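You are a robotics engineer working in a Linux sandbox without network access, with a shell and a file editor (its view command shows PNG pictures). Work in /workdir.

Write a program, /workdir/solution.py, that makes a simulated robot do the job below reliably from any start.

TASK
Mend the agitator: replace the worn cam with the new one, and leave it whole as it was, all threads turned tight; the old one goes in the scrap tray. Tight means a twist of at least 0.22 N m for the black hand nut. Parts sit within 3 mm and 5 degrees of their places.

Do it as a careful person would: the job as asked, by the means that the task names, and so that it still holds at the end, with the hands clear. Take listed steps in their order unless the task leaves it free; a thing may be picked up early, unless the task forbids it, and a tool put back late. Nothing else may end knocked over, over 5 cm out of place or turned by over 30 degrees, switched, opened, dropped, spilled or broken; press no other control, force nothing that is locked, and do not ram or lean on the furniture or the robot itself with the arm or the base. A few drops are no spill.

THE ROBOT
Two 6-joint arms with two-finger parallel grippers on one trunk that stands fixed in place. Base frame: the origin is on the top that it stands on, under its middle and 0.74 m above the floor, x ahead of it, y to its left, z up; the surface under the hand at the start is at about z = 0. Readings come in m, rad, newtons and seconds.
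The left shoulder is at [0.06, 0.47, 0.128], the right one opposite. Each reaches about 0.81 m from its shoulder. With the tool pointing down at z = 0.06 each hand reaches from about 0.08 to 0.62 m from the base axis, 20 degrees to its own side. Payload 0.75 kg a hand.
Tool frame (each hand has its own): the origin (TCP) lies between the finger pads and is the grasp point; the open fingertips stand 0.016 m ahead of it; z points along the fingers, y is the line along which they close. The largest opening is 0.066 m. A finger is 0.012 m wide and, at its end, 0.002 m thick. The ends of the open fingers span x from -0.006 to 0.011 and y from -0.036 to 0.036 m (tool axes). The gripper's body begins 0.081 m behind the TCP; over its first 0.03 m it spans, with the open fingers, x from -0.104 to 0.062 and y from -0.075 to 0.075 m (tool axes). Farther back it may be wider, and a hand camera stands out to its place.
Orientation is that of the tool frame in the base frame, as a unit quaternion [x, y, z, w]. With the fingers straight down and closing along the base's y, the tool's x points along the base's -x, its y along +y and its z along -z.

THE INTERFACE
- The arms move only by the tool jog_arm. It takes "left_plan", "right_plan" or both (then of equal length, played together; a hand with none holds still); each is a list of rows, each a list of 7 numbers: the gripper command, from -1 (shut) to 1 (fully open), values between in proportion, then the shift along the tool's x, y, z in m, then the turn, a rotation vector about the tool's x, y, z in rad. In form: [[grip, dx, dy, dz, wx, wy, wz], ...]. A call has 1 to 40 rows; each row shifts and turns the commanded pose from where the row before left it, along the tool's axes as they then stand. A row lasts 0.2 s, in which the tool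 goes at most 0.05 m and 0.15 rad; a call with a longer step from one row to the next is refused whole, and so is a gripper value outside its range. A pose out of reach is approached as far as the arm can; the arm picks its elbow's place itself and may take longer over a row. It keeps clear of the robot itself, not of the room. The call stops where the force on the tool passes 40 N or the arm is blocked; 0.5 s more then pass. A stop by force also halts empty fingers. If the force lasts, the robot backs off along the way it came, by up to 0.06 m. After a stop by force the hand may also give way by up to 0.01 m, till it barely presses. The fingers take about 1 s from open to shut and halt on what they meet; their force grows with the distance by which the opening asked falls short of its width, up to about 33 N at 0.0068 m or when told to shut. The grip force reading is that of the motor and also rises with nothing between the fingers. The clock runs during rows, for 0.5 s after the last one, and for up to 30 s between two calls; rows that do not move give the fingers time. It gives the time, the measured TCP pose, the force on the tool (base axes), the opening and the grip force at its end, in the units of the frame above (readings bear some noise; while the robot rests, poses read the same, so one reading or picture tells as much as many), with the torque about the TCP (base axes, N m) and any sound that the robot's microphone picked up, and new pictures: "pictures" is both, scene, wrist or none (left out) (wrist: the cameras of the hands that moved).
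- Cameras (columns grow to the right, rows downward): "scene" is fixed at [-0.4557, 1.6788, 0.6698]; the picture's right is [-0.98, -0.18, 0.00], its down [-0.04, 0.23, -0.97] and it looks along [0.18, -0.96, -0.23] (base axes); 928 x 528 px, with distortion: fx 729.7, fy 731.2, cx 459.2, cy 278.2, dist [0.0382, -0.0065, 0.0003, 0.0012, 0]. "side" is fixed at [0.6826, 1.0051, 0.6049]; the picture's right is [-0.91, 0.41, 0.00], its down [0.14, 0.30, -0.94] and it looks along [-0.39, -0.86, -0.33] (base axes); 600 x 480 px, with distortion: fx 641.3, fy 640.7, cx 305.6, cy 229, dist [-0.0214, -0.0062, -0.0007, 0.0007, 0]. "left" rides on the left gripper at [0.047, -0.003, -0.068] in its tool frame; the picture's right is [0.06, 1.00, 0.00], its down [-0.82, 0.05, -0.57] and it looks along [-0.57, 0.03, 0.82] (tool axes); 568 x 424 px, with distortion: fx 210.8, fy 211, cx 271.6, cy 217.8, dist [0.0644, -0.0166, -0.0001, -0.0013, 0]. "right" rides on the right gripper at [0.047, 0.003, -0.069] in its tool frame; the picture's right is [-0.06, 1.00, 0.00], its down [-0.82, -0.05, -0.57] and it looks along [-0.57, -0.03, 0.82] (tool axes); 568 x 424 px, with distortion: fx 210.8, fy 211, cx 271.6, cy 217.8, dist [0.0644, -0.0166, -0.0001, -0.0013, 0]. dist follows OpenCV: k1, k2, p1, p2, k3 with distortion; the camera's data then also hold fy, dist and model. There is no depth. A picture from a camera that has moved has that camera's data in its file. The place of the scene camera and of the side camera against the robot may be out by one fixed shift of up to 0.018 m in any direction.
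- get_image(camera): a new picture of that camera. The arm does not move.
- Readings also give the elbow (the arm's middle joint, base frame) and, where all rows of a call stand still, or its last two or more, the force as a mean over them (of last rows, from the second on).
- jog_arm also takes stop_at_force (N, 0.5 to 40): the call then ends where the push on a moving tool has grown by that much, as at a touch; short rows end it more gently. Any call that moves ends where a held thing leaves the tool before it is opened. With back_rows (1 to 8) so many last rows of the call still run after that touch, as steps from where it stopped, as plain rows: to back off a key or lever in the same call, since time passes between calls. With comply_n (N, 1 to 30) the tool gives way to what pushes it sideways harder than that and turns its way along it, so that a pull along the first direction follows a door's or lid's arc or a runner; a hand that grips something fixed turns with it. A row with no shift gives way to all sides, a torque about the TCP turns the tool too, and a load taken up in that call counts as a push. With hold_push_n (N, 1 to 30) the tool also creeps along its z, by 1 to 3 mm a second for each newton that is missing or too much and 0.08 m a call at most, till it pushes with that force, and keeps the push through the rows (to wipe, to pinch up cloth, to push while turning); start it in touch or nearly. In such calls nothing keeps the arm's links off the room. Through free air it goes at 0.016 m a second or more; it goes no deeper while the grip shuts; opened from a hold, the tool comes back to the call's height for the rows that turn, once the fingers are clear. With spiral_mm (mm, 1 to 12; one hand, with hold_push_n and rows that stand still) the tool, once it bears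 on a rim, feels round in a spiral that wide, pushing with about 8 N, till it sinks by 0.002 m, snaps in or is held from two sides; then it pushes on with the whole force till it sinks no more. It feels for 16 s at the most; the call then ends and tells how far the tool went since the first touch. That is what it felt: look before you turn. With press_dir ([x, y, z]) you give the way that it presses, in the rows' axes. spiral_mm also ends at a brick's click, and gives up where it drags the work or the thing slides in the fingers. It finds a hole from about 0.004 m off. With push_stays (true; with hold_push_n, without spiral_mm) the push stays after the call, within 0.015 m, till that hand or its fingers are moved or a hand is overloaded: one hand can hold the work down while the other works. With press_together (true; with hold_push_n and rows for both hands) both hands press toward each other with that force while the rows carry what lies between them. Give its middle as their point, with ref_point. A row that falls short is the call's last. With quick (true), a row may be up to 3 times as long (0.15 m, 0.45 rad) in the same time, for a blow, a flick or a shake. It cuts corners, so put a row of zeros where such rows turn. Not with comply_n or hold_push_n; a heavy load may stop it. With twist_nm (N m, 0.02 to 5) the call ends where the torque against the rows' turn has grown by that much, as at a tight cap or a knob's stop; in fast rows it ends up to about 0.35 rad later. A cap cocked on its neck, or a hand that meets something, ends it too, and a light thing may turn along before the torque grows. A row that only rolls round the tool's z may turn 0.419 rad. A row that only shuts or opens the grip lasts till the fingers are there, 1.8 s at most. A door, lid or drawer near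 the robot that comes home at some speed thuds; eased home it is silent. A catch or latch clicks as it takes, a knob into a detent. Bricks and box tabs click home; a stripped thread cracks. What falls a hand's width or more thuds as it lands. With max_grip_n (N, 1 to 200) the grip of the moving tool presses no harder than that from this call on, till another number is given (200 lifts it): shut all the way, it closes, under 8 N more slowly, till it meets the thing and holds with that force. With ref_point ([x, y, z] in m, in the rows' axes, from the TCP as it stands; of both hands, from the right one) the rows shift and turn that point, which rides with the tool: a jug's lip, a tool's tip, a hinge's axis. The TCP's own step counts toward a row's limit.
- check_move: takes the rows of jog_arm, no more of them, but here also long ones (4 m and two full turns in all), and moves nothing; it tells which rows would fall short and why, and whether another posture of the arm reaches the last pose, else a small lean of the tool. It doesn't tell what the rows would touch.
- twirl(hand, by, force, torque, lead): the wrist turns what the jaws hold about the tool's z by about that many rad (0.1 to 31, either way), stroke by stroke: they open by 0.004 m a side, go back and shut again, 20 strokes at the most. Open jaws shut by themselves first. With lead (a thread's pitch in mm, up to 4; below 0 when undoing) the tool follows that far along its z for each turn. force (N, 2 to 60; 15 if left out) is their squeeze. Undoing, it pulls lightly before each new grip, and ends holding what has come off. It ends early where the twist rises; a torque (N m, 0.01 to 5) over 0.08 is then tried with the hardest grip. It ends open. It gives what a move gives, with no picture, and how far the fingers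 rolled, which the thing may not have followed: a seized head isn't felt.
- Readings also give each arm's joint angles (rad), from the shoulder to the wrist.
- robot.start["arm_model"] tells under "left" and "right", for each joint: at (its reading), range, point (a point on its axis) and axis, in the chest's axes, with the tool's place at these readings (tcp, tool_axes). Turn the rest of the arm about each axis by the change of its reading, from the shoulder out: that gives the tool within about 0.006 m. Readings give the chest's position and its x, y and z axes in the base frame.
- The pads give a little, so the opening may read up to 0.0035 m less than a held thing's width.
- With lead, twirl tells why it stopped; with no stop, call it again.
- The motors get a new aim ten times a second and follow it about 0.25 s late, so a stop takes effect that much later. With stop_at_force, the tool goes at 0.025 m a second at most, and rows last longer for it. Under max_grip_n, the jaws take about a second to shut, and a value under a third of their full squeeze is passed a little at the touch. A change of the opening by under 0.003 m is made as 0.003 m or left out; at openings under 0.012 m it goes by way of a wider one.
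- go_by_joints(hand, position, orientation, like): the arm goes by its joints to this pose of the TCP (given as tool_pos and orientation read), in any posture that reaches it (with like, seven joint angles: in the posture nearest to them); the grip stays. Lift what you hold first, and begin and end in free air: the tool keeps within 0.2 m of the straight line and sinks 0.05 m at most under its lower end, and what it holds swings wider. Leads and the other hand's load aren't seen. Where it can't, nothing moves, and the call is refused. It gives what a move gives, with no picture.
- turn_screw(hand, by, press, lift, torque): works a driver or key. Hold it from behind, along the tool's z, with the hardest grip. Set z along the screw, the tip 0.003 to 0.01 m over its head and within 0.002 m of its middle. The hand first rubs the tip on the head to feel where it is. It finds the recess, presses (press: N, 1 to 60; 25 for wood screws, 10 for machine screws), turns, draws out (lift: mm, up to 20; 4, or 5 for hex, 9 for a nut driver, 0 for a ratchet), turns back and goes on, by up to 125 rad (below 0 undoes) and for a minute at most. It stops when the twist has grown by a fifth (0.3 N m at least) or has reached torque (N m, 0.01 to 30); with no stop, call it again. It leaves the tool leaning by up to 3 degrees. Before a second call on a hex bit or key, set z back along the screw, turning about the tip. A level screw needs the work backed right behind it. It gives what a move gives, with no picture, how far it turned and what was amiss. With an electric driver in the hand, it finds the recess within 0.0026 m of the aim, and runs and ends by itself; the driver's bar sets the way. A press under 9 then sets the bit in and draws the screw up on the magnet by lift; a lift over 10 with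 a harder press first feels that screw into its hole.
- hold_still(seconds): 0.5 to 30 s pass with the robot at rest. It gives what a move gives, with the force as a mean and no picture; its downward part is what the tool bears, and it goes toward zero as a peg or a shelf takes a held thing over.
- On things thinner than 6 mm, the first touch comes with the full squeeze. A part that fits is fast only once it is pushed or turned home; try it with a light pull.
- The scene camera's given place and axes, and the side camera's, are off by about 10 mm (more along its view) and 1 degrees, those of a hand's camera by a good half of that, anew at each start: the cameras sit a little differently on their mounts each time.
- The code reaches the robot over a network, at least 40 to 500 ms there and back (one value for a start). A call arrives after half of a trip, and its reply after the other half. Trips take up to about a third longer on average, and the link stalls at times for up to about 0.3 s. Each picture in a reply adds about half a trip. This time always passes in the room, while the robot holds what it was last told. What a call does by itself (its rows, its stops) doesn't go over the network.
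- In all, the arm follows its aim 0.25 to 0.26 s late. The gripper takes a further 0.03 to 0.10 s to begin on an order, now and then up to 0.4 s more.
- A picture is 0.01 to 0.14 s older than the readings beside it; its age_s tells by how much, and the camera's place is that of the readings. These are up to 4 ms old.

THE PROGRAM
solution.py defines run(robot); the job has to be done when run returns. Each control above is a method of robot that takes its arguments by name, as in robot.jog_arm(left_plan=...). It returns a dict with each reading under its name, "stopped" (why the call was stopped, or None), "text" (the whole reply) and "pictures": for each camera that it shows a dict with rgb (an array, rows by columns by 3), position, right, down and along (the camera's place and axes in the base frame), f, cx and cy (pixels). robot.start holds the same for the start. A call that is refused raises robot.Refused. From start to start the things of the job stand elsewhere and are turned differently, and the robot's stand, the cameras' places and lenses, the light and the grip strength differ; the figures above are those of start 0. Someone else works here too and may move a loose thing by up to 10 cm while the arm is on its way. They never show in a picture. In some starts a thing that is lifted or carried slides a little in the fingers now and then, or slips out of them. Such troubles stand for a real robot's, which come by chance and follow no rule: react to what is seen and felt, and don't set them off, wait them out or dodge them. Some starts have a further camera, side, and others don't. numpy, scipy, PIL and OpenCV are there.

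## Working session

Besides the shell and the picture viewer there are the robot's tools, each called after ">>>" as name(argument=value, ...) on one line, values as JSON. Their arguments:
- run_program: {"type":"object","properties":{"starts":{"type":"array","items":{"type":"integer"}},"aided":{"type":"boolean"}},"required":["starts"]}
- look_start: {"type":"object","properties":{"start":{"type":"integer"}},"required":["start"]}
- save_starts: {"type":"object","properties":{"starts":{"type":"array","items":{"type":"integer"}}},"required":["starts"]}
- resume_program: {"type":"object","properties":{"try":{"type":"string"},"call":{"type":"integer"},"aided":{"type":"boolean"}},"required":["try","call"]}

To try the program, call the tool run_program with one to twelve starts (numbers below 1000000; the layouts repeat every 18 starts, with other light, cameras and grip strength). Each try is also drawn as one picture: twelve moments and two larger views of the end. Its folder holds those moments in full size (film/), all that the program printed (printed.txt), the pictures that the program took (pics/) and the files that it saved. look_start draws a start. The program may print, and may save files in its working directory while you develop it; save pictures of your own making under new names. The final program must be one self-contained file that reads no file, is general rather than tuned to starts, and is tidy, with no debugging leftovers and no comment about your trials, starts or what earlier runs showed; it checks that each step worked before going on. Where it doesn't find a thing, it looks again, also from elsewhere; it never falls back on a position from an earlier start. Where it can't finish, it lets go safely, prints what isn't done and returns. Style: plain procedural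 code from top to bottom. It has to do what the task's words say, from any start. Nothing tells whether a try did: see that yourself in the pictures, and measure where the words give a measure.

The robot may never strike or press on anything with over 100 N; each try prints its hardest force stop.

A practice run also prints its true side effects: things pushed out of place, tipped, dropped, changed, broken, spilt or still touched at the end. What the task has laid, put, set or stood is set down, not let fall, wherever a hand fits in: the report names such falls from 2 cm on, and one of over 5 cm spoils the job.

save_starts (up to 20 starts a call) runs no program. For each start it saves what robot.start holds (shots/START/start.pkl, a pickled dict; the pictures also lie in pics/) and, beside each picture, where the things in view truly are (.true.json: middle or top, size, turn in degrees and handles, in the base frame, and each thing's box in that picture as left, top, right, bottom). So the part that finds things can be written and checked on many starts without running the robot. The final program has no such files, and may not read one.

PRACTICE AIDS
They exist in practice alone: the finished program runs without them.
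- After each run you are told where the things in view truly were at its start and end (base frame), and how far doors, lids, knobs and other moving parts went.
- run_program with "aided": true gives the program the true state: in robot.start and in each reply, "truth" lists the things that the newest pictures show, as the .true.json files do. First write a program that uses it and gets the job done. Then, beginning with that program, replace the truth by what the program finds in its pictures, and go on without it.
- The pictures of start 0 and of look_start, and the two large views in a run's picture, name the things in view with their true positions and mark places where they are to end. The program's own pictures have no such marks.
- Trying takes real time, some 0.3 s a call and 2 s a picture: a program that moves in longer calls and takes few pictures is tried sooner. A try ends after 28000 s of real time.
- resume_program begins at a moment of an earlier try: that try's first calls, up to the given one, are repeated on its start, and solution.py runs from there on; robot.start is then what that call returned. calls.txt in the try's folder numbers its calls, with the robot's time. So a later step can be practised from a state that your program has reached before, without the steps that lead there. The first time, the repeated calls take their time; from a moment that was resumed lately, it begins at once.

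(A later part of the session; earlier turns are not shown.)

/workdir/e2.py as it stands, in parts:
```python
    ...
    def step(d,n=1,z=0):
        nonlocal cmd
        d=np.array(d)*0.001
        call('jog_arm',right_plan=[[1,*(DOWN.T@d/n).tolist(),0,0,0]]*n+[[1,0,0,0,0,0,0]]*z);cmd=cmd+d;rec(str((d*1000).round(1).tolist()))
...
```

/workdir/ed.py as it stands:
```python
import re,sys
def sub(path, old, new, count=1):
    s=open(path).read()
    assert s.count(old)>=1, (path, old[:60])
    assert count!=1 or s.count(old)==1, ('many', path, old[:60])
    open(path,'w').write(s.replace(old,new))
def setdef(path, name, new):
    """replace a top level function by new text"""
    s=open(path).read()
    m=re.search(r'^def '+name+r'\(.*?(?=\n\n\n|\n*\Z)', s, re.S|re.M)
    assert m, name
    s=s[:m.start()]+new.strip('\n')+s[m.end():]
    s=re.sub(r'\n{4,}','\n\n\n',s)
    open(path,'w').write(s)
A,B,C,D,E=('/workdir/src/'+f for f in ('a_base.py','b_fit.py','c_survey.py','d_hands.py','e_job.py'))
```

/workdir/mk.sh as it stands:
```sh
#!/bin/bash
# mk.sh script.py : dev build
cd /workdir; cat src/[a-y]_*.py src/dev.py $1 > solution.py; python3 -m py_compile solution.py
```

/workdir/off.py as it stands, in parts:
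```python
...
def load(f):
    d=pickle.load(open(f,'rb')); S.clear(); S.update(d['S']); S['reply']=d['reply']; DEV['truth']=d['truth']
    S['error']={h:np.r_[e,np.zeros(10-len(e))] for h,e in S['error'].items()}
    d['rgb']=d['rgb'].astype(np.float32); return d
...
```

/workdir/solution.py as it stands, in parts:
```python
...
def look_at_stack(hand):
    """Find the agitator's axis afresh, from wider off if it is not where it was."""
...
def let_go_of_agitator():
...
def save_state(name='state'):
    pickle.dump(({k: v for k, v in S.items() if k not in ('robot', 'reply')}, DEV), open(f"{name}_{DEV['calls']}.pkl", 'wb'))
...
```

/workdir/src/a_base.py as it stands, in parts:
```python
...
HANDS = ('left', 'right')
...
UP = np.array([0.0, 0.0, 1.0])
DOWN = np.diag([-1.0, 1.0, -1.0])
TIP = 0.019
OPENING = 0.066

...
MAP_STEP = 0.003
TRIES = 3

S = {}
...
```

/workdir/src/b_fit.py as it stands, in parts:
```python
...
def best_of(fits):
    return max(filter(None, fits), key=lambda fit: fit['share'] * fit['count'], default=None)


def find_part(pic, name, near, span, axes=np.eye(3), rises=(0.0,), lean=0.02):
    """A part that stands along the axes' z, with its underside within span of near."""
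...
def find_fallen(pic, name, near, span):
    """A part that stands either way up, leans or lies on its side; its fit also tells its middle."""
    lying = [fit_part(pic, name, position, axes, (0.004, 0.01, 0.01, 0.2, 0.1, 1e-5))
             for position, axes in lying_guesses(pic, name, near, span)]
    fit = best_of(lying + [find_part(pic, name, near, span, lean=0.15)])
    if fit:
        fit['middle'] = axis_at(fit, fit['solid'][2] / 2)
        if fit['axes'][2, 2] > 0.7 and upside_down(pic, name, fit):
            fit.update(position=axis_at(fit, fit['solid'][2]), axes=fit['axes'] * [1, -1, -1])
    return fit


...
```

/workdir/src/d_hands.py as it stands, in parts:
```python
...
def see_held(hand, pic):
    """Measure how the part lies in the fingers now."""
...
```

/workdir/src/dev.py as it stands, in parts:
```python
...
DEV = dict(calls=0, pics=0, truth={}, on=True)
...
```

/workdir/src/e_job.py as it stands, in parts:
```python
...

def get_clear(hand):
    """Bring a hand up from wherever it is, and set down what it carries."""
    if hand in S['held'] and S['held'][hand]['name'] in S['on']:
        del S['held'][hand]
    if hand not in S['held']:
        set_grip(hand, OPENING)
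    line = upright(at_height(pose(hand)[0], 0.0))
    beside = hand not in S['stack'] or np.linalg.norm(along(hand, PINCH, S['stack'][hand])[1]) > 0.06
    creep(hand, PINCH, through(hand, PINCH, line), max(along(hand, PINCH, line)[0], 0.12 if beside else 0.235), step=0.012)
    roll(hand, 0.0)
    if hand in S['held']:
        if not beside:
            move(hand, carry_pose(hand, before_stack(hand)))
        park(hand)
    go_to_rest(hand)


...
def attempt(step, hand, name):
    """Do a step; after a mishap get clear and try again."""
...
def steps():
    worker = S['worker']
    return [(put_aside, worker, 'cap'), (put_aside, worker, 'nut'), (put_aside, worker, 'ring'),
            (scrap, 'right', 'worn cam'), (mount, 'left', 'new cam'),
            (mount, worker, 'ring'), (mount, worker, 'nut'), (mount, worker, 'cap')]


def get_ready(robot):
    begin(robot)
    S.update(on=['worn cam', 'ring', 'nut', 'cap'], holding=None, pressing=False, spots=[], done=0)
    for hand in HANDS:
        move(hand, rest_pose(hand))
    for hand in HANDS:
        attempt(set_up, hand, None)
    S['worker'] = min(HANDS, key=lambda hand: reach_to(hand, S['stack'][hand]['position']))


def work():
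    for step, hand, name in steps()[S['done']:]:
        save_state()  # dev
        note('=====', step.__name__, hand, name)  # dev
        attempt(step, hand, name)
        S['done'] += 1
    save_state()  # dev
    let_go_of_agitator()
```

```bash
cd /workdir && cat src/d_hands.py
```

```text
# ---------------------------------------------------------------- careful moves along an axis

PINCH = np.array([0.0, 0.0, 0.01])
PINCH_HEIGHT = {'cap': 0.016, 'nut': 0.016, 'ring': 0.014, 'worn cam': 0.016, 'new cam': 0.016}
GRIP_FORCE = {'cap': 200, 'nut': 200, 'ring': 25, 'worn cam': 25, 'new cam': 25}
CLEAR = STUD_TOP + 0.009


def along(hand, point, line):
    """How high a point of the tool is on a line, and the way across from it to the line."""
    p, R = pose(hand)
    way, up = line['position'] - p - R @ point, line['axes'][:, 2]
    return -way @ up, way - (way @ up) * up


def nudge(hand, point, line, rise, steer=True):
    """One step along a line. The wrist, which has the least friction, steers the point onto it."""
    R = pose(hand)[1]
    wrist = np.array([0.0, 0.0, 0.2])
    lever, across = point + wrist, along(hand, point, line)[1] @ R
    turn = 0.8 * steer * np.cross(lever, np.clip(across, -0.005, 0.005)) / (lever @ lever) * [1, 1, 0]
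    jog(hand, [np.r_[np.cross(turn, wrist) + rise * line['axes'][:, 2] @ R, turn]])


def creep(hand, point, line, height, step=0.005, steer_above=0.0):
    """Slide a point of the tool to a height on a line, unless it is held back; gives the height reached.

    The arm is soft, so how far it lags behind its orders tells how hard it presses or pulls.
    """
    now = along(hand, point, line)[0]
    sense, lag = np.sign(height - now), 0.0
    while sense * (height - now) > 0.0015 and lag < (0.026 if sense > 0 else 0.005):
        asked, before = min(step, 0.7 * abs(height - now) + 0.0005 + lag), now
        nudge(hand, point, line, sense * asked, now > steer_above)
        now = along(hand, point, line)[0]
        went = sense * (now - before)
        lag = 0.0 if went > 0.6 * asked else lag + asked - went
        dev_creep(hand, point, line, lag)  # dev
    return now


def through(hand, point, line):
    """The line moved across so that it passes through a point of the tool."""
    return dict(line, position=line['position'] - along(hand, point, line)[1])


def hover(hand, point, place, axes):
    """Bring a point of the tool to a place, ready for going down."""
    position = place - axes @ point
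    if np.linalg.norm(position - pose(hand)[0]) > 0.004:
        move(hand, (position, axes))
    settle(hand, position, axes)


def rolled(hand):
    """How far the hand is rolled about its own z; the two arms count this joint opposite ways."""
    q = joints(hand)
    _, R, J = forward(hand, q)
    return q[5] * np.sign(J[3:, 5] @ R[:, 2])


def roll(hand, angle, rise=0.0, step=0.4, **options):
    turn = angle - rolled(hand)
    n = max(1, int(np.ceil(abs(turn) / step)))
    return jog(hand, [[0, 0, -rise / n, 0, 0, turn / n]] * n, **options)


# ---------------------------------------------------------------- taking and leaving parts

def tilt_for(hand, name):
    """How far the hand has to lean to take a part over the stud; the nut needs an upright hand."""
    place = at_height(S['stack'][hand]['position'], 0.25 if name == 'cap' else 0.23)
    return 0.0 if name == 'nut' else tilt_to_reach(hand, place, bearing(hand, place))


def grip_axes(hand, name, line, yaw=None):
    yaw = bearing(hand, line['position']) if yaw is None else yaw
    return turn_between(UP, line['axes'][:, 2]) @ tool_axes(yaw, tilt_for(hand, name))


def shut_on(hand, name, underside, up):
    """Shut the fingers on a part and note how it lies in them."""
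    width = set_grip(hand, 0.0, GRIP_FORCE[name])
    show(hand, 'shut', name, 'base')  # dev
    if not -0.0045 < width - 2 * PARTS[name][0] < (0.0105 if 'cam' in name else 0.002):
        raise Trouble(f'the fingers did not close on the {name}')
    p, R = pose(hand)
    S['held'][hand] = dict(name=name, width=width, offset=(underside - p) @ R * [1, 0, 1], up=up @ R)


def open_from(hand, name):
    """Open the fingers till they are just clear of a part."""
    held = S['held'].pop(hand, None)
    set_grip(hand, (held['width'] if held else 2 * PARTS[name][0]) + 0.014)


def see_held(hand, pic):
    """Measure how the part lies in the fingers now."""
    held = S['held'][hand]
    p, R = pic['tool']
    axes = turn_between(UP, R @ held['up'])
    fit = find_part(pic, held['name'], p + R @ held['offset'], 0.012, axes, (-0.006, 0.0, 0.006), 0.1)
    if fit is None:
        raise Trouble(f"the {held['name']} does not lie well in the fingers")
    held.update(offset=(fit['position'] - p) @ R, up=fit['axes'][:, 2] @ R)
    note('held', held['name'], held['offset'] * 1e3, np.degrees(held['up'][:2]), fit['share'], fit['count'], fit['colour'])  # dev
    return fit


def carry_axes(hand, yaw, up=UP):
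    """The tool's axes that stand the held part upright."""
    held_up = S['held'][hand]['up']
    axes = tool_axes(yaw, np.arctan2(-held_up[0], -held_up[2]))
    return turn_between(axes @ held_up, up) @ axes


def carry_pose(hand, underside, yaw=None):
    axes = carry_axes(hand, bearing(hand, underside) if yaw is None else yaw)
    return underside - axes @ S['held'][hand]['offset'], axes


def before_stack(hand):
    """A point on the way between the agitator's top and the table."""
    foot = S['stack'][hand]['position']
    return at_height(foot, CLEAR) - 0.08 * heading(bearing(hand, foot))


def line_up_over_stack(hand, name):
    """Bring the open hand over the agitator's axis."""
    stack, height = look_at_stack(hand), PARTS['cap'][2] + 0.017 if 'cap' in S['on'] else CLEAR + 0.013
    for _ in range(3):
        aim = axis_at(stack, height)
        hover(hand, PINCH, aim, grip_axes(hand, name, stack))
        stack = find_stack(photo(hand), S['on'], stack['position'], 0.02) or look_at_stack(hand)
        S['stack'][hand] = stack
        dev_stack(hand, stack)  # dev
        if np.linalg.norm(along(hand, PINCH, stack)[1]) < 0.0025:
            return stack
    raise Trouble('the hand did not come to rest over the agitator')


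def reach_down(hand, line, height):
    if creep(hand, PINCH, line, height, step=0.007) > height + 0.003:
        raise Trouble('the fingers met something on their way down')


def take_off(hand, name):
    """Take the uppermost part off the agitator."""
    stack, foot = line_up_over_stack(hand, name), PARTS[name][1]
    reach_down(hand, stack, foot + PINCH_HEIGHT[name])
    if name == 'nut':
        foot = unscrew(hand, stack)
    else:
        shut_on(hand, name, axis_at(stack, foot), stack['axes'][:, 2])
    point = S['held'][hand]['offset']
    line = through(hand, point, stack)
    if name == 'cap':
        creep(hand, point, line, foot + 0.009, steer_above=1.0)
    if creep(hand, point, line, CLEAR, step=0.007) < CLEAR - 0.004:
        raise Trouble(f'the {name} did not come off')
    S['on'].remove(name)
    roll(hand, 0.0)
    move(hand, carry_pose(hand, before_stack(hand)))
    see_held(hand, photo(hand))


def pick_up(hand, name):
    """Take a part that stands on the table or in a tray."""
    fit = look_for_part(hand, name)
    for _ in range(4):
        line, yaw = upright(fit['position']), bearing(hand, fit['position'])
        if name == 'new cam':
            yaw += wrap(fit['dogs'] + np.pi / 4 - yaw, np.pi / 2)
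        axes = grip_axes(hand, name, line, yaw)
        hover(hand, PINCH, axis_at(line, 0.06), axes)
        fit = see_part(hand, name, line['position'], 0.03) or look_for_part(hand, name)
        line = upright(fit['position'])
        if np.linalg.norm(along(hand, PINCH, line)[1]) < 0.003 and along(hand, PINCH, line)[0] < 0.08:
            break
    else:
        raise Trouble(f'the hand did not come to rest over the {name}')
    reach_down(hand, line, PINCH_HEIGHT[name])
    shut_on(hand, name, line['position'], UP)
    S['spots'].append(line['position'])
    shift(hand, 0.07 * UP, step=0.015)
    see_held(hand, photo(hand))


def set_down(hand, spot):
    """Stand the held part on a spot, let go of it and look at it."""
    name, point, line = S['held'][hand]['name'], S['held'][hand]['offset'], upright(spot)
    move(hand, carry_pose(hand, spot + 0.1 * UP), carry_pose(hand, spot + 0.05 * UP))
    move(hand, carry_pose(hand, spot + 0.025 * UP), step=0.01)
    for _ in range(3):
        shift(hand, -(along(hand, point, line)[0] + 0.012) * UP, step=0.005, stop_at_force=4)
        note('set down', along(hand, point, line)[0] * 1e3)  # dev
        if along(hand, point, line)[0] < 0.006:
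            break
    else:
        raise Trouble(f'something is in the way of the {name}')
    S['place'][name] = spot
    open_from(hand, name)
    shift(hand, 0.07 * UP, step=0.015)
    set_grip(hand, OPENING)
    if see_part(hand, name, spot, 0.04) is None:
        raise Trouble(f'the {name} does not stand where it was put')


def park(hand):
    """Stand the held part on the next free place of the table."""
    if not S['spots']:
        raise Trouble('there is no free place on the table')
    set_down(hand, S['spots'].pop(0))


def lay_in_tray(hand, tray):
    """Set the held part down in the scrap tray, after a look that the tray is still there."""
    move(hand, carry_pose(hand, tray + 0.1 * UP))
    pic = photo(hand)
    points, bare, dark = table_map(pic, tray, TRAY_FLOOR, see_held(hand, pic))
    near = np.linalg.norm(points - tray, axis=2) < 0.045
    note('over tray', bare[near].sum(), dark[near].sum(), near.sum())  # dev
    if bare[near].sum() > 0.3 * dark[near].sum():
        raise Trouble('the scrap tray is no longer where it was')
    set_down(hand, tray)


def line_up_part(hand):
    """Bring the held part over the stud, upright on the agitator's axis."""
    held, stack = S['held'][hand], S['stack'][hand]
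    p, R = pose(hand)
    move(hand, carry_pose(hand, at_height(p, max(0.12, p[2] - 0.025)), yaw_of(R)), carry_pose(hand, before_stack(hand)))
    for attempt in range(5):
        pic = photo(hand)
        cover = see_held(hand, pic)
        seen = (follow_foot(pic, stack, cover) if held['name'] == 'cap' else
                find_stack(pic, S['on'], stack['position'], 0.012 if attempt else 0.12, cover))
        dev_stack(hand, seen)  # dev
        stack = S['stack'][hand] = seen or stack
        height, across = along(hand, held['offset'], stack)
        lean = np.linalg.norm(np.cross(pose(hand)[1] @ held['up'], stack['axes'][:, 2]))
        note('line up', height * 1e3, across * 1e3, np.degrees(lean))  # dev
        if np.linalg.norm(across) < 0.002 and lean < 0.025 and height > STUD_TOP + 0.003:
            return stack
        hover(hand, held['offset'], axis_at(stack, CLEAR + 0.002),
              carry_axes(hand, bearing(hand, stack['position']), stack['axes'][:, 2]))
    raise Trouble(f"the {held['name']} could not be lined up with the stud")


def put_on(hand, name):
    """Lower the held part onto the agitator, make it fast and check that it sits."""
    stack, seat = line_up_part(hand), PARTS[name][1]
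    point = S['held'][hand]['offset']
    mouth = STUD_TOP if name in ('nut', 'cap') else POST_TOP[2]
    entered = THREAD_START + 0.006 if name == 'nut' else seat + 0.005
    for _ in range(2):
        nudge(hand, point, stack, 0.0)
    creep(hand, point, stack, mouth + 0.004)
    height = creep(hand, point, stack, seat - 0.003, step=0.003, steer_above=mouth - 0.002)
    if height > entered:
        press(hand, stack, 10, spiral_mm=4)
        height = along(hand, point, stack)[0]
    note('put on', name, height * 1e3, tr(name, 'base'))  # dev
    if height > entered:
        raise Trouble(f'the {name} did not go onto the agitator')
    if name == 'cap':
        press_home(hand, stack)
    open_from(hand, name)
    S['on'].append(name)
    if name == 'nut':
        screw_on(hand, stack, height)
    leave_stack(hand, name, stack)


def see_on_stack(hand, name):
    """Look from where the hand is for a part at its place on the agitator."""
    stack = S['stack'][hand]
    return find_part(photo(hand), name, axis_at(stack, PARTS[name][1]), 0.012, stack['axes'], (0.0, 0.008))


def leave_stack(hand, name, stack):
    """Draw the hand off a part and check that it sits in its place."""
    creep(hand, PINCH, through(hand, PINCH, stack), max(CLEAR + 0.013, PARTS[name][2] + 0.017), step=0.012)
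    roll(hand, 0.0)
    set_grip(hand, OPENING)
    fit = see_on_stack(hand, name)
    if fit is None:
        raise Trouble(f'the {name} is not seen in its place')
    note('seated', name, (fit['position'] - axis_at(stack, PARTS[name][1])) * 1e3, np.degrees(fit['axes'][:2, 2]), fit['share'], tr(name, 'base'))  # dev
    if (fit['position'] - stack['position']) @ stack['axes'][:, 2] > PARTS[name][1] + 0.002:
        raise Trouble(f'the {name} stands too high')


# ---------------------------------------------------------------- the nut and the cap

ROLL_END = 2.85
THREAD_START = 0.167
STROKE_RISE = ROLL_END * PITCH / np.pi


def regrip_nut(hand, stack, height, angle):
    """Open, roll the hand back to an angle and take the nut, whose underside is at a height."""
    open_from(hand, 'nut')
    roll(hand, angle)
    for _ in range(3):
        now, across = along(hand, PINCH, stack)
        rise = height + PINCH_HEIGHT['nut'] - now
        if abs(rise) < 0.0015 and np.linalg.norm(across) < 0.0008:
            break
        nudge(hand, PINCH, stack, np.clip(rise, -0.004, 0.004))
    shut_on(hand, 'nut', axis_at(stack, height), stack['axes'][:, 2])


def twist(hand):
    """The torque with which the hand is screwing in."""
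    return -np.array(S['reply'][hand + '_torque']) @ pose(hand)[1][:, 2]


def unscrew(hand, stack):
    """Undo the nut stroke by stroke till it follows a light pull; gives its height then."""
    height = PARTS['nut'][1]
    for stroke in range(16):
        regrip_nut(hand, stack, height, ROLL_END)
        if stroke == 0:
            roll(hand, ROLL_END - 0.8, step=0.2)
        roll(hand, -ROLL_END, STROKE_RISE)
        height = min(height + STROKE_RISE, THREAD_START)
        if height > THREAD_START - 0.0005:
            before = along(hand, PINCH, stack)[0]
            nudge(hand, PINCH, stack, 0.013, False)
            note('pull', (along(hand, PINCH, stack)[0] - before) * 1e3, S['reply'][hand + '_force'], tr('nut'))  # dev
            if along(hand, PINCH, stack)[0] > before + 0.003:
                return height
            nudge(hand, PINCH, stack, -0.013, False)
    raise Trouble('the nut did not come loose')


def screw_on(hand, stack, height):
    """Run the nut down its thread and turn it tight."""
    for stroke in range(16):
        regrip_nut(hand, stack, height, -ROLL_END)
        if stroke == 0:
            nudge(hand, PINCH, stack, -0.003, False)
        roll(hand, -ROLL_END + 0.2)
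        reply = roll(hand, ROLL_END, -STROKE_RISE, step=0.25 if stroke < 5 else 0.08, twist_nm=0.2)
        height = max(height - STROKE_RISE, PARTS['nut'][1])
        note('stroke', stroke, rolled(hand), twist(hand), tr('nut', 'base'))  # dev
        if reply['stopped'] and tighten(hand):
            open_from(hand, 'nut')
            return
    raise Trouble('the nut did not get tight')


def tighten(hand):
    """Turn on in small steps till the twist is well over what is asked."""
    for _ in range(40):
        note('tighten', rolled(hand), twist(hand))  # dev
        if twist(hand) > TIGHT:
            return True
        if rolled(hand) > ROLL_END:
            break
        jog(hand, [[0, 0, 0, 0, 0, 0.03]])
    return False


def press(hand, stack, force, **options):
    down = -stack['axes'][:, 2] @ pose(hand)[1]
    return jog(hand, [np.zeros(6)] * 8, hold_push_n=force, press_dir=down.tolist(), **options)


def press_home(hand, stack):
    """Press the cap down till it snaps in."""
    for force in (16, 23, 30, 30):
        reply = press(hand, stack, force)
        note('press', force, along(hand, S['held'][hand]['offset'], stack)[0] * 1e3, S['reply'][hand + '_force'], tr('cap', 'base'))  # dev
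        if 'snap' in reply['text'] or 'click' in reply['text']:
            return
    raise Trouble('the cap did not snap in')


# ---------------------------------------------------------------- the helping hand

def hold_agitator(hand):
    """Take the auger from the side and press the agitator onto the table."""
    grip = axis_at(look_at_stack(hand), 0.105)
    yaw = bearing(hand, grip)
    axes = tool_axes(yaw, np.radians(85))
    ahead = axes[:, 2]
    S['holding'] = hand
    move(hand, (at_height(grip, 0.25) - 0.11 * ahead, tool_axes(yaw, np.radians(30))),
         (grip - 0.11 * ahead + 0.07 * UP, axes), (grip - 0.07 * ahead + 0.03 * UP, axes))
    settle(hand, grip - 0.05 * ahead + 0.015 * UP, axes)
    move(hand, (grip - 0.025 * ahead + 0.007 * UP, axes), step=0.01)
    move(hand, (grip, axes), step=0.01)
    width = set_grip(hand, 0.0, 200)
    show(hand, 'hold')  # dev
    if abs(width - 0.049) > 0.005:
        raise Trouble('the fingers did not close on the auger')
    down = -(UP + 0.15 * heading(yaw)) @ pose(hand)[1]
    jog(hand, [np.zeros(6)] * 8, hold_push_n=15, press_dir=unit(down).tolist(), push_stays=True)
    S['pressing'] = True
    show(hand, 'pressed')  # dev


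def let_go_of_agitator():
    hand = S['holding']
    if not hand:
        return
    if S['pressing']:
        S['pressing'] = False
        shift(hand, 0.024 * UP + 0.005 * pose(hand)[1][:, 2], step=0.008)
    show(hand, 'eased')  # dev
    set_grip(hand, OPENING)
    show(hand, 'opened', 'base', 'scrap')  # dev
    p, R = pose(hand)
    back = p - 0.09 * R[:, 2]
    move(hand, (p - 0.03 * R[:, 2] + 0.025 * UP, R), (back + 0.07 * UP, R),
         (at_height(back, 0.26), tool_axes(yaw_of(R), np.radians(25))), step=0.02)
    S['holding'] = None
    go_to_rest(hand)
```

```bash
cd /workdir && cat off.py t9.py t10.py montage.py t4.py; nproc; ls runs | tail -20
```

```text
import glob,sys,os
src=''.join(open(f).read() for f in sorted(glob.glob('/workdir/src/[a-y]_*.py')))+open('/workdir/src/dev.py').read()
exec(compile(src,'src','exec'))
DEV['offline']=True
from montage import montage
def load(f):
    d=pickle.load(open(f,'rb')); S.clear(); S.update(d['S']); S['reply']=d['reply']; DEV['truth']=d['truth']
    S['error']={h:np.r_[e,np.zeros(10-len(e))] for h,e in S['error'].items()}
    d['rgb']=d['rgb'].astype(np.float32); return d
def draw(pic,sets,scale=3,box=None,half=90):
    im=cv2.resize(np.clip(pic['rgb'],0,255).astype(np.uint8)[...,::-1],None,fx=scale,fy=scale,interpolation=cv2.INTER_CUBIC).copy()
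    cols=[(0,0,255),(0,255,0),(255,255,0),(0,255,255),(255,0,255)]
    for k,px in enumerate(sets):
        for u,v in px: cv2.circle(im,(int((u+.5)*scale*4),int((v+.5)*scale*4)),5,cols[k%5],-1,cv2.LINE_AA,2)
    if box is not None:
        im=cv2.copyMakeBorder(im,*(4*[half*scale]),cv2.BORDER_CONSTANT)
        u,v=(np.clip(box,0,[567,423])*scale).astype(int); im=im[v:v+2*half*scale,u:u+2*half*scale]
    return im
exec(open('off.py').read())
import time
from multiprocessing import Pool
def one(c):
    f,n,t=c; pic=load(f); t0=time.time(); c=np.array(t['centre'])
    fit=find_fallen(pic,n,at_height(c+[.03,-.04,0],0),.17)
    if not fit: return f"{f[14:16]} {n} t{t['tilt']} NONE {time.time()-t0:.1f}s"
    return f"{f[14:16]} {n} t{t['tilt']} -> t{np.degrees(np.arccos(fit['axes'][2,2])):.0f} d{(fit['middle']-c)*1e3} sh {fit['share']:.2f} n {fit['count']} tell {fit.get('tell',0):.2f} {time.time()-t0:.1f}s"
CL=[c for c in pickle.load(open('close.pkl','rb')) if not (c[0][14:16]=='49' and c[1]!='cap') and not (c[0][14:16]=='45' and c[1]=='new cam')]
np.set_printoptions(precision=0)
cv2.setNumThreads(0)
with Pool(4) as p: print('\n'.join(p.map(one,sorted(CL,key=lambda c:(c[1],c[2]['tilt'])))))
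exec(open('off.py').read())
rows=[]; SAM=[]
for run in ('runs/024_start41','runs/024_start42','runs/024_start47','runs/024_start51','runs/024_start52'):
    fs=sorted(glob.glob(run+'/p*.pkl')); t=load(fs[-1])['truth']['new cam']; c=np.array(t['centre'])
    drop=max(int(l[1:].split()[0]) for l in open(run+'/dbg.txt') if 'DROP' in l)
    k=0
    for f in fs:
        pic=load(f)
        if pic['calls']>drop and in_view(pic,c+circle(.03,0,8)[0]).all():
            SAM.append((f,t)); k+=1
            if k<=4:
                im=draw(pic,[],scale=4,box=project(pic,c),half=24); cv2.putText(im,f"{run[-2:]} t{t['tilt']}",(2,12),0,.45,(0,0,255),1); rows.append(im)
pickle.dump(SAM,open('cams.pkl','wb')); print(len(SAM))
f=[f for f in sorted(glob.glob('runs/023_start20/p*.pkl')) if (lambda d: d['S']['held'].get('left',{}).get('name')=='new cam')(pickle.load(open(f,'rb')))][0]
pic=load(f); rows.append(cv2.resize(draw(pic,[],scale=2,box=np.array([272,205]),half=80),(192,192)))
montage(rows,'v/a.png',6,1)
import sys,cv2,numpy as np
def montage(files,out,cols=3,scale=1.0,crop=None,label=True):
    ims=[]
    for f in files:
        im=cv2.imread(f) if isinstance(f,str) else f
        if crop: im=im[crop[1]:crop[3],crop[0]:crop[2]]
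        im=cv2.resize(im,None,fx=scale,fy=scale,interpolation=cv2.INTER_CUBIC if scale>1 else cv2.INTER_AREA)
        if label and isinstance(f,str): cv2.putText(im,f[-30:],(3,12),0,0.4,(0,255,255),1)
        ims.append(im)
    h=max(i.shape[0] for i in ims); w=max(i.shape[1] for i in ims)
    rows=(len(ims)+cols-1)//cols
    M=np.zeros((rows*h,cols*w,3),np.uint8)
    for k,i in enumerate(ims): M[k//cols*h:k//cols*h+i.shape[0],k%cols*w:k%cols*w+i.shape[1]]=i
    cv2.imwrite(out,M)
if __name__=='__main__':
    montage(sys.argv[4:],sys.argv[1],int(sys.argv[2]),float(sys.argv[3]))
exec(open('off.py').read())
def by_call(run,call):
    for f in sorted(glob.glob(run+'/p*.pkl')):
        if pickle.load(open(f,'rb'))['calls']==call: return f
def shown(run,call,scale=2,box=None,half=100):
    f=by_call(run,call); pic=load(f); sets=[]
    try:
        with open(f[:-3]+'fit','rb') as g:
            while True: sets.append(pickle.load(g)[0])
    except Exception: pass
    return pic,sets
if __name__=='__main__':
    ims=[]
    for run,call in (('runs/018_start0',437),('runs/018_start0',440),('runs/018_start0',456),('runs/018_start0',467),('runs/018_start0',472),('runs/018_start0',475)):
        pic,sets=shown(run,call)
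        ims.append(draw(pic,[],scale=2)[:640,240:860])
    montage(ims,'v/a.png',3,1)
2
021_start13
021_start3
022_start0
022_start13
022_start3
023_start19
023_start20
023_start21
023_start22
023_start25
023_start26
023_start28
023_start32
024_start41
024_start42
024_start45
024_start47
024_start49
024_start51
024_start52
```

```bash
cd /workdir && grep -l -i "empty slice" runs/*/printed.txt; grep -h -i -B1 -A2 "empty slice" runs/*/printed.txt | head -20; grep -v creep runs/023_start20/dbg.txt | cut -c1-200 | head -60
```

```text
runs/023_start32/printed.txt
runs/024_start49/printed.txt
numpy/_core/fromnumeric.py:3860: RuntimeWarning: Mean of empty slice.
  return _methods._mean(a, axis=axis, dtype=dtype,
numpy/_core/_methods.py:136: RuntimeWarning: invalid value encountered in divide
--
numpy/_core/fromnumeric.py:3860: RuntimeWarning: Mean of empty slice.
  return _methods._mean(a, axis=axis, dtype=dtype,
numpy/_core/_methods.py:136: RuntimeWarning: invalid value encountered in divide
[4 6s] mount left [ 7.03 -1.94 -1.59] [-0.39 -0.28  0.08] 0.070 111.000
[6 8s] mount left [ 7.03 -2.   -1.57] [-0.41 -0.28  0.06] 0.067 110.333
[6 8s] arm left [-0.   -0.38 -0.4   2.34  0.14  0.  ] [-0.    0.01] 1.391 -0.116 at [212.2  -24.61] worst 0.225
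[8 10s] mount left [ 7.03 -1.96 -1.57] [-0.4  -0.28  0.08] 0.070 110.750
[8 10s] arm left [ 0.   -0.51 -0.04  1.93 -0.21  4.63] [-0.    0.01] 2.155 -0.470 at [227.12 -18.83] worst 0.220
[10 12s] mount left [ 7.03 -1.98 -1.56] [-0.4  -0.29  0.07] 0.070 110.600
[10 12s] arm left [-0.   -0.1  -0.26  1.92 -0.39  4.59] [-0.01 -0.  ] 2.007 -0.551 at [227.33 -20.54] worst 0.281
[12 13s] mount left [ 7.03 -1.99 -1.56] [-0.41 -0.29  0.07] 0.069 110.833
[12 13s] arm left [-0.   -0.1  -0.22  1.91 -0.57  4.51] [-0.01 -0.  ] 2.111 -0.558 at [227.3  -21.04] worst 0.256
[15 19s] mount right [-10.15   1.42  16.44] [-0.28 -0.33  0.47] 0.106 86.000
[17 20s] mount right [-10.17   1.48  16.41] [-0.24 -0.29  0.49] 0.106 83.333
[17 20s] arm right [ 0.   -0.41 -0.86  7.26 -0.53 -0.01] [-0.    0.01] -0.931 -0.125 at [210.   -1.1] worst 0.154
[19 22s] mount right [-10.17   1.49  16.41] [-0.24 -0.3   0.49] 0.113 81.250
[19 22s] arm right [ 0.   -1.38  0.19  6.45 -0.61  1.81] [-0.   -0.02] -1.274 -0.884 at [216.09  -9.32] worst 0.228
[21 24s] mount right [-10.18   1.51  16.41] [-0.22 -0.28  0.5 ] 0.107 81.400
[21 24s] arm right [ 0.   -1.16 -0.03  6.52 -0.93  1.99] [ 0.   -0.03] -0.259 -0.768 at [217.38  -7.33] worst 0.324
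[23 26s] mount right [-10.19   1.54  16.41] [-0.21 -0.27  0.51] 0.104 81.500
[23 26s] arm right [ 0.   -0.17 -1.31  6.51 -0.57  1.9 ] [ 0.02 -0.05] -0.550 -0.862 at [218.54  -3.19] worst 0.315
[24 30s] ===== put_aside right cap
[33 46s] hold left [229.25 -21.17 104.8 ] z [ 18.53 -53.96] yaw -71.024 F [-0.3, 3.4, 1.5] Tz 0.080 w 47.800 32.500 
[34 48s] pressed left [229.97 -22.45 104.67] z [ 18.53 -54.19] yaw -71.127 F [-3.3, 6.2, 15.9] Tz 0.090 w 47.600 31.800 
[36 50s] spots [[ 130. -137.    0.]
 [ 175. -194.    0.]
 [  67. -170.    0.]]
[43 60s] stack right (array([219.79,  -5.21,   1.05]), array([-0.14, -0.24]), np.float64(0.88), 184) base:[229, -19, 96] y-128 t0
[51 68s] shut right [219.78  -7.17 208.9 ] z [-0.53  2.91] yaw 70.371 F [1.6, 5.2, 1.3] Tz 0.070 w 55.200 32.800 cap:[230, -19, 201] y-128 t0 | base:[229, -19, 96] y-128 t0
[54 70s]    >> jog_arm {} ['heard: pop']
[58 73s] held cap [-0.26 -0.26 27.1 ] [-1.1   1.14] 0.744 61 [40.62 63.54 81.01]
[61 79s]    >> jog_arm {'stop_at_force': 4} ["stopped in row 7 (right hand): the force on the tool changed by as much as was asked; the commanded pose now lies on the row's line, as far along as the t
[61 79s] set down 0.598
[65 82s] see cap (array([ 128.85, -137.49,    0.03]), array([ 0.  , -0.17]), np.float64(0.91), 98, array([46.82, 70.19, 92.53])) cap:[133, -149, 20] y-120 t0
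[66 86s] ===== put_aside right nut
[68 88s] spots [[ 181. -212.    0.]
 [  46. -176.    0.]
 [ 112. -227.    0.]]
[74 96s] stack right (array([219.85,  -7.39,   0.53]), array([-0.11, -0.17]), np.float64(0.78), 205) base:[229, -21, 96] y-128 t0
[86 107s] shut right [220.22  -8.22 184.32] z [-1.4   0.99] yaw -94.453 F [2.5, 3.0, 0.8] Tz 0.110 w 31.700 32.700 nut:[229, -21, 169] y-128 t0 | base:[229, -21, 96] y-128 t0
[91 118s] shut right [220.3   -8.21 187.95] z [-1.31  1.24] yaw -94.216 F [0.6, 2.5, 0.4] Tz 0.080 w 31.500 32.800 nut:[229, -21, 170] y-166 t0 | base:[229, -21, 96] y-128 t0
[97 129s] shut right [220.68  -7.24 189.06] z [-1.39  1.64] yaw -94.205 F [0.9, 1.3, 0.3] Tz -0.030 w 31.500 32.700 nut:[229, -21, 172] y158 t0 | base:[229, -21, 96] y-128 t0
[104 140s] shut right [220.52  -8.24 187.85] z [-1.62  1.75] yaw -94.163 F [1.1, 2.6, -1.0] Tz 0.000 w 31.500 33.000 nut:[229, -21, 173] y122 t0 | base:[229, -21, 96] y-128 t0
[111 152s] shut right [220.49  -7.63 192.13] z [-1.61  2.06] yaw -94.332 F [1.7, 3.1, 0.9] Tz -0.030 w 31.500 32.800 nut:[229, -21, 174] y86 t0 | base:[229, -21, 96] y-128 t0
[118 164s] shut right [220.45  -9.84 190.36] z [-1.86  1.51] yaw -94.581 F [1.1, 2.5, 0.6] Tz 0.010 w 31.500 32.600 nut:[230, -21, 175] y50 t0 | base:[230, -21, 96] y-128 t0
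[125 175s] shut right [219.89  -8.65 192.  ] z [-1.54  1.65] yaw -94.079 F [-0.7, -2.7, 0.2] Tz 0.040 w 31.500 33.400 nut:[229, -22, 176] y14 t0 | base:[229, -22, 96] y-128 t0
[127 180s] pull 13.132 [-1.3, -3.4, -1.7] nut:[229, -23, 191] y-22 t3
[132 185s] held nut [-0.64 -0.09 26.08] [-0.22  0.47] 0.853 81 [44.81 45.28 44.2 ]
[135 191s]    >> jog_arm {'stop_at_force': 4} ["stopped in row 7 (right hand): the force on the tool changed by as much as was asked; the commanded pose now lies on the row's line, as far along as the
[135 191s] set down 0.925
[139 194s] see nut (array([ 179.74, -212.37,    0.7 ]), array([-0.23, -0.64]), np.float64(0.77), 92, array([65.33, 65.62, 63.87])) nut:[181, -225, 11] y172 t0
[140 198s] ===== put_aside right ring
[142 200s] spots [[  46. -176.    0.]
 [ 100. -224.    0.]
 [ 193. -290.    0.]]
[148 208s] stack right (array([219.69,  -8.37,   0.8 ]), array([-0.04, -0.06]), np.float64(0.76), 163) base:[229, -22, 96] y-128 t0
[157 216s] shut right [220.29  -9.55 171.06] z [-1.69  0.27] yaw 69.969 F [0.8, 5.0, 0.4] Tz 0.110 w 46.900 22.600 ring:[229, -23, 153] y-130 t0 | base:[229, -22, 96] y-128 t0
[168 225s] held ring [-0.41 -0.25 23.48] [0.97 1.42] 0.673 74 [134.42 137.85 136.45]
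[171 231s]    >> jog_arm {'stop_at_force': 4} ["stopped in row 8 (right hand): the force on the tool changed by as much as was asked; the commanded pose now lies on the row's line, as far along as the
[171 231s] set down -0.275
[175 234s] see ring (array([  44.88, -177.83,   -1.3 ]), array([-0.03, -0.59]), np.float64(0.87), 107, array([185.24, 189.95, 188.28])) ring:[49, -187, 6] y-107 t0
[176 238s] ===== scrap right worn cam
[178 240s] spots [[ 103. -239.    0.]
```

```bash
cd /workdir && python3 - <<'EOF'
exec(open('/workdir/ed.py').read())
sub(A,"TRIES = 3","TRIES = 5")
sub(A,"TIP = 0.019\n","")
sub(B,"    fit = best_of(lying + [find_part(pic, name, near, span, lean=0.15)])","    fit = best_of(lying + [find_part(pic, name, near, span) or find_part(pic, name, near, span, lean=0.15)])")
EOF
cat >> src/dev.py <<'EOF'
import warnings, traceback
def _warn(message, category, filename, lineno, file=None, line=None):
    note('WARNING', message, ''.join(traceback.format_stack()[-7:-2])[-600:])
warnings.showwarning = _warn
EOF
grep -n "TIP\b" src/*.py
cat > t11.py <<'EOF'
exec(open('off.py').read())
import time
from multiprocessing import Pool
cv2.setNumThreads(0)
def one(f):
    pic=load(f); h=pic['hand']; out=[]
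    if 'on' not in S or 'worker' not in S: return out
    if h in S['held']:
        held=dict(S['held'][h])
        try:
            fit=see_held(h,pic); out.append(('held',held['name'],True))
        except Trouble: out.append(('held',held['name'],False,f))
    return out
fs=[f for r in ('20','21','22','25','26','28','32') for f in sorted(glob.glob(f'runs/023_start{r}/p*.pkl'))]
DEV['offline']=True
import builtins
note=lambda *a: None
with Pool(2) as p: res=sum(p.map(one,fs),[])
from collections import Counter
print(Counter(r[:3] for r in res)); print([r for r in res if not r[2]])
EOF
time python3 t11.py
```

```text
Counter({('held', 'nut', True): 33, ('held', 'ring', True): 30, ('held', 'cap', True): 29, ('held', 'new cam', True): 21, ('held', 'worn cam', True): 14})
[]
real	0m9.819s
user	0m14.734s
sys	0m1.307s
```

```bash
cd /workdir && python3 - <<'EOF'
exec(open('/workdir/ed.py').read())
s=open(E).read().rstrip('\n')
s=s.replace("""    save_state()  # dev
    let_go_of_agitator()""","""    save_state()  # dev
    let_go_of_agitator()
    attempt(inspect, S['worker'], None)""")
s=s.replace('''def get_clear(hand):''','''def inspect(hand, name):
    """See that the agitator still stands whole now that nothing holds it."""
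    look_at_stack(hand)


def get_clear(hand):''')
s+='''


def let_go_safely():
    """Set down what is carried and bring both hands to rest, the helping hand last."""
    for hand in sorted(HANDS, key=lambda hand: hand == S['holding']):
        try:
            if hand == S['holding']:
                let_go_of_agitator()
            else:
                get_clear(hand)
        except Trouble as trouble:
            print(f'The {hand} hand did not get clear: {trouble}.')


def run(robot):
    try:
        get_ready(robot)
        work()
    except (Trouble, ValueError) as trouble:
        note('GAVE UP', traceback.format_exc()[-900:])  # dev
        let_go_safely()
        left = [f"{step.__name__.replace('_', ' ')} the {name}" for step, _, name in steps()[S['done']:]]
        print(f"Stopped because {trouble}. Not done: {', '.join(left + ['the last look at the agitator'])}.")
    else:
        note('DONE')  # dev
        print('The agitator is mended, and the worn cam lies in the scrap tray.')
'''
s=s.replace("S.update(on=['worn cam', 'ring', 'nut', 'cap'], holding=None, pressing=False, spots=[], done=0)","S.update(on=['worn cam', 'ring', 'nut', 'cap'], worker='right', holding=None, pressing=False, spots=[], done=0)")
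open(E,'w').write(s)
EOF
cat > final.sh <<'EOF'
#!/bin/bash
# final build: no dev lines
cd /workdir; cat src/[a-y]_*.py | grep -v '# dev$' | python3 -c "import sys,re; print(re.sub(r'\n{4,}','\n\n\n',sys.stdin.read()).rstrip())" > solution.py; python3 -m py_compile solution.py; wc -l solution.py
EOF
chmod +x final.sh; : > none.py; ./mk.sh none.py; tail -c 300 src/a_base.py | od -c | tail -3
```

```text
0000420   T       @       (   e   y   e       -       p   )   ,       R
0000440   .   T       @       a   x   e   s  \n  \n  \n
0000454
```

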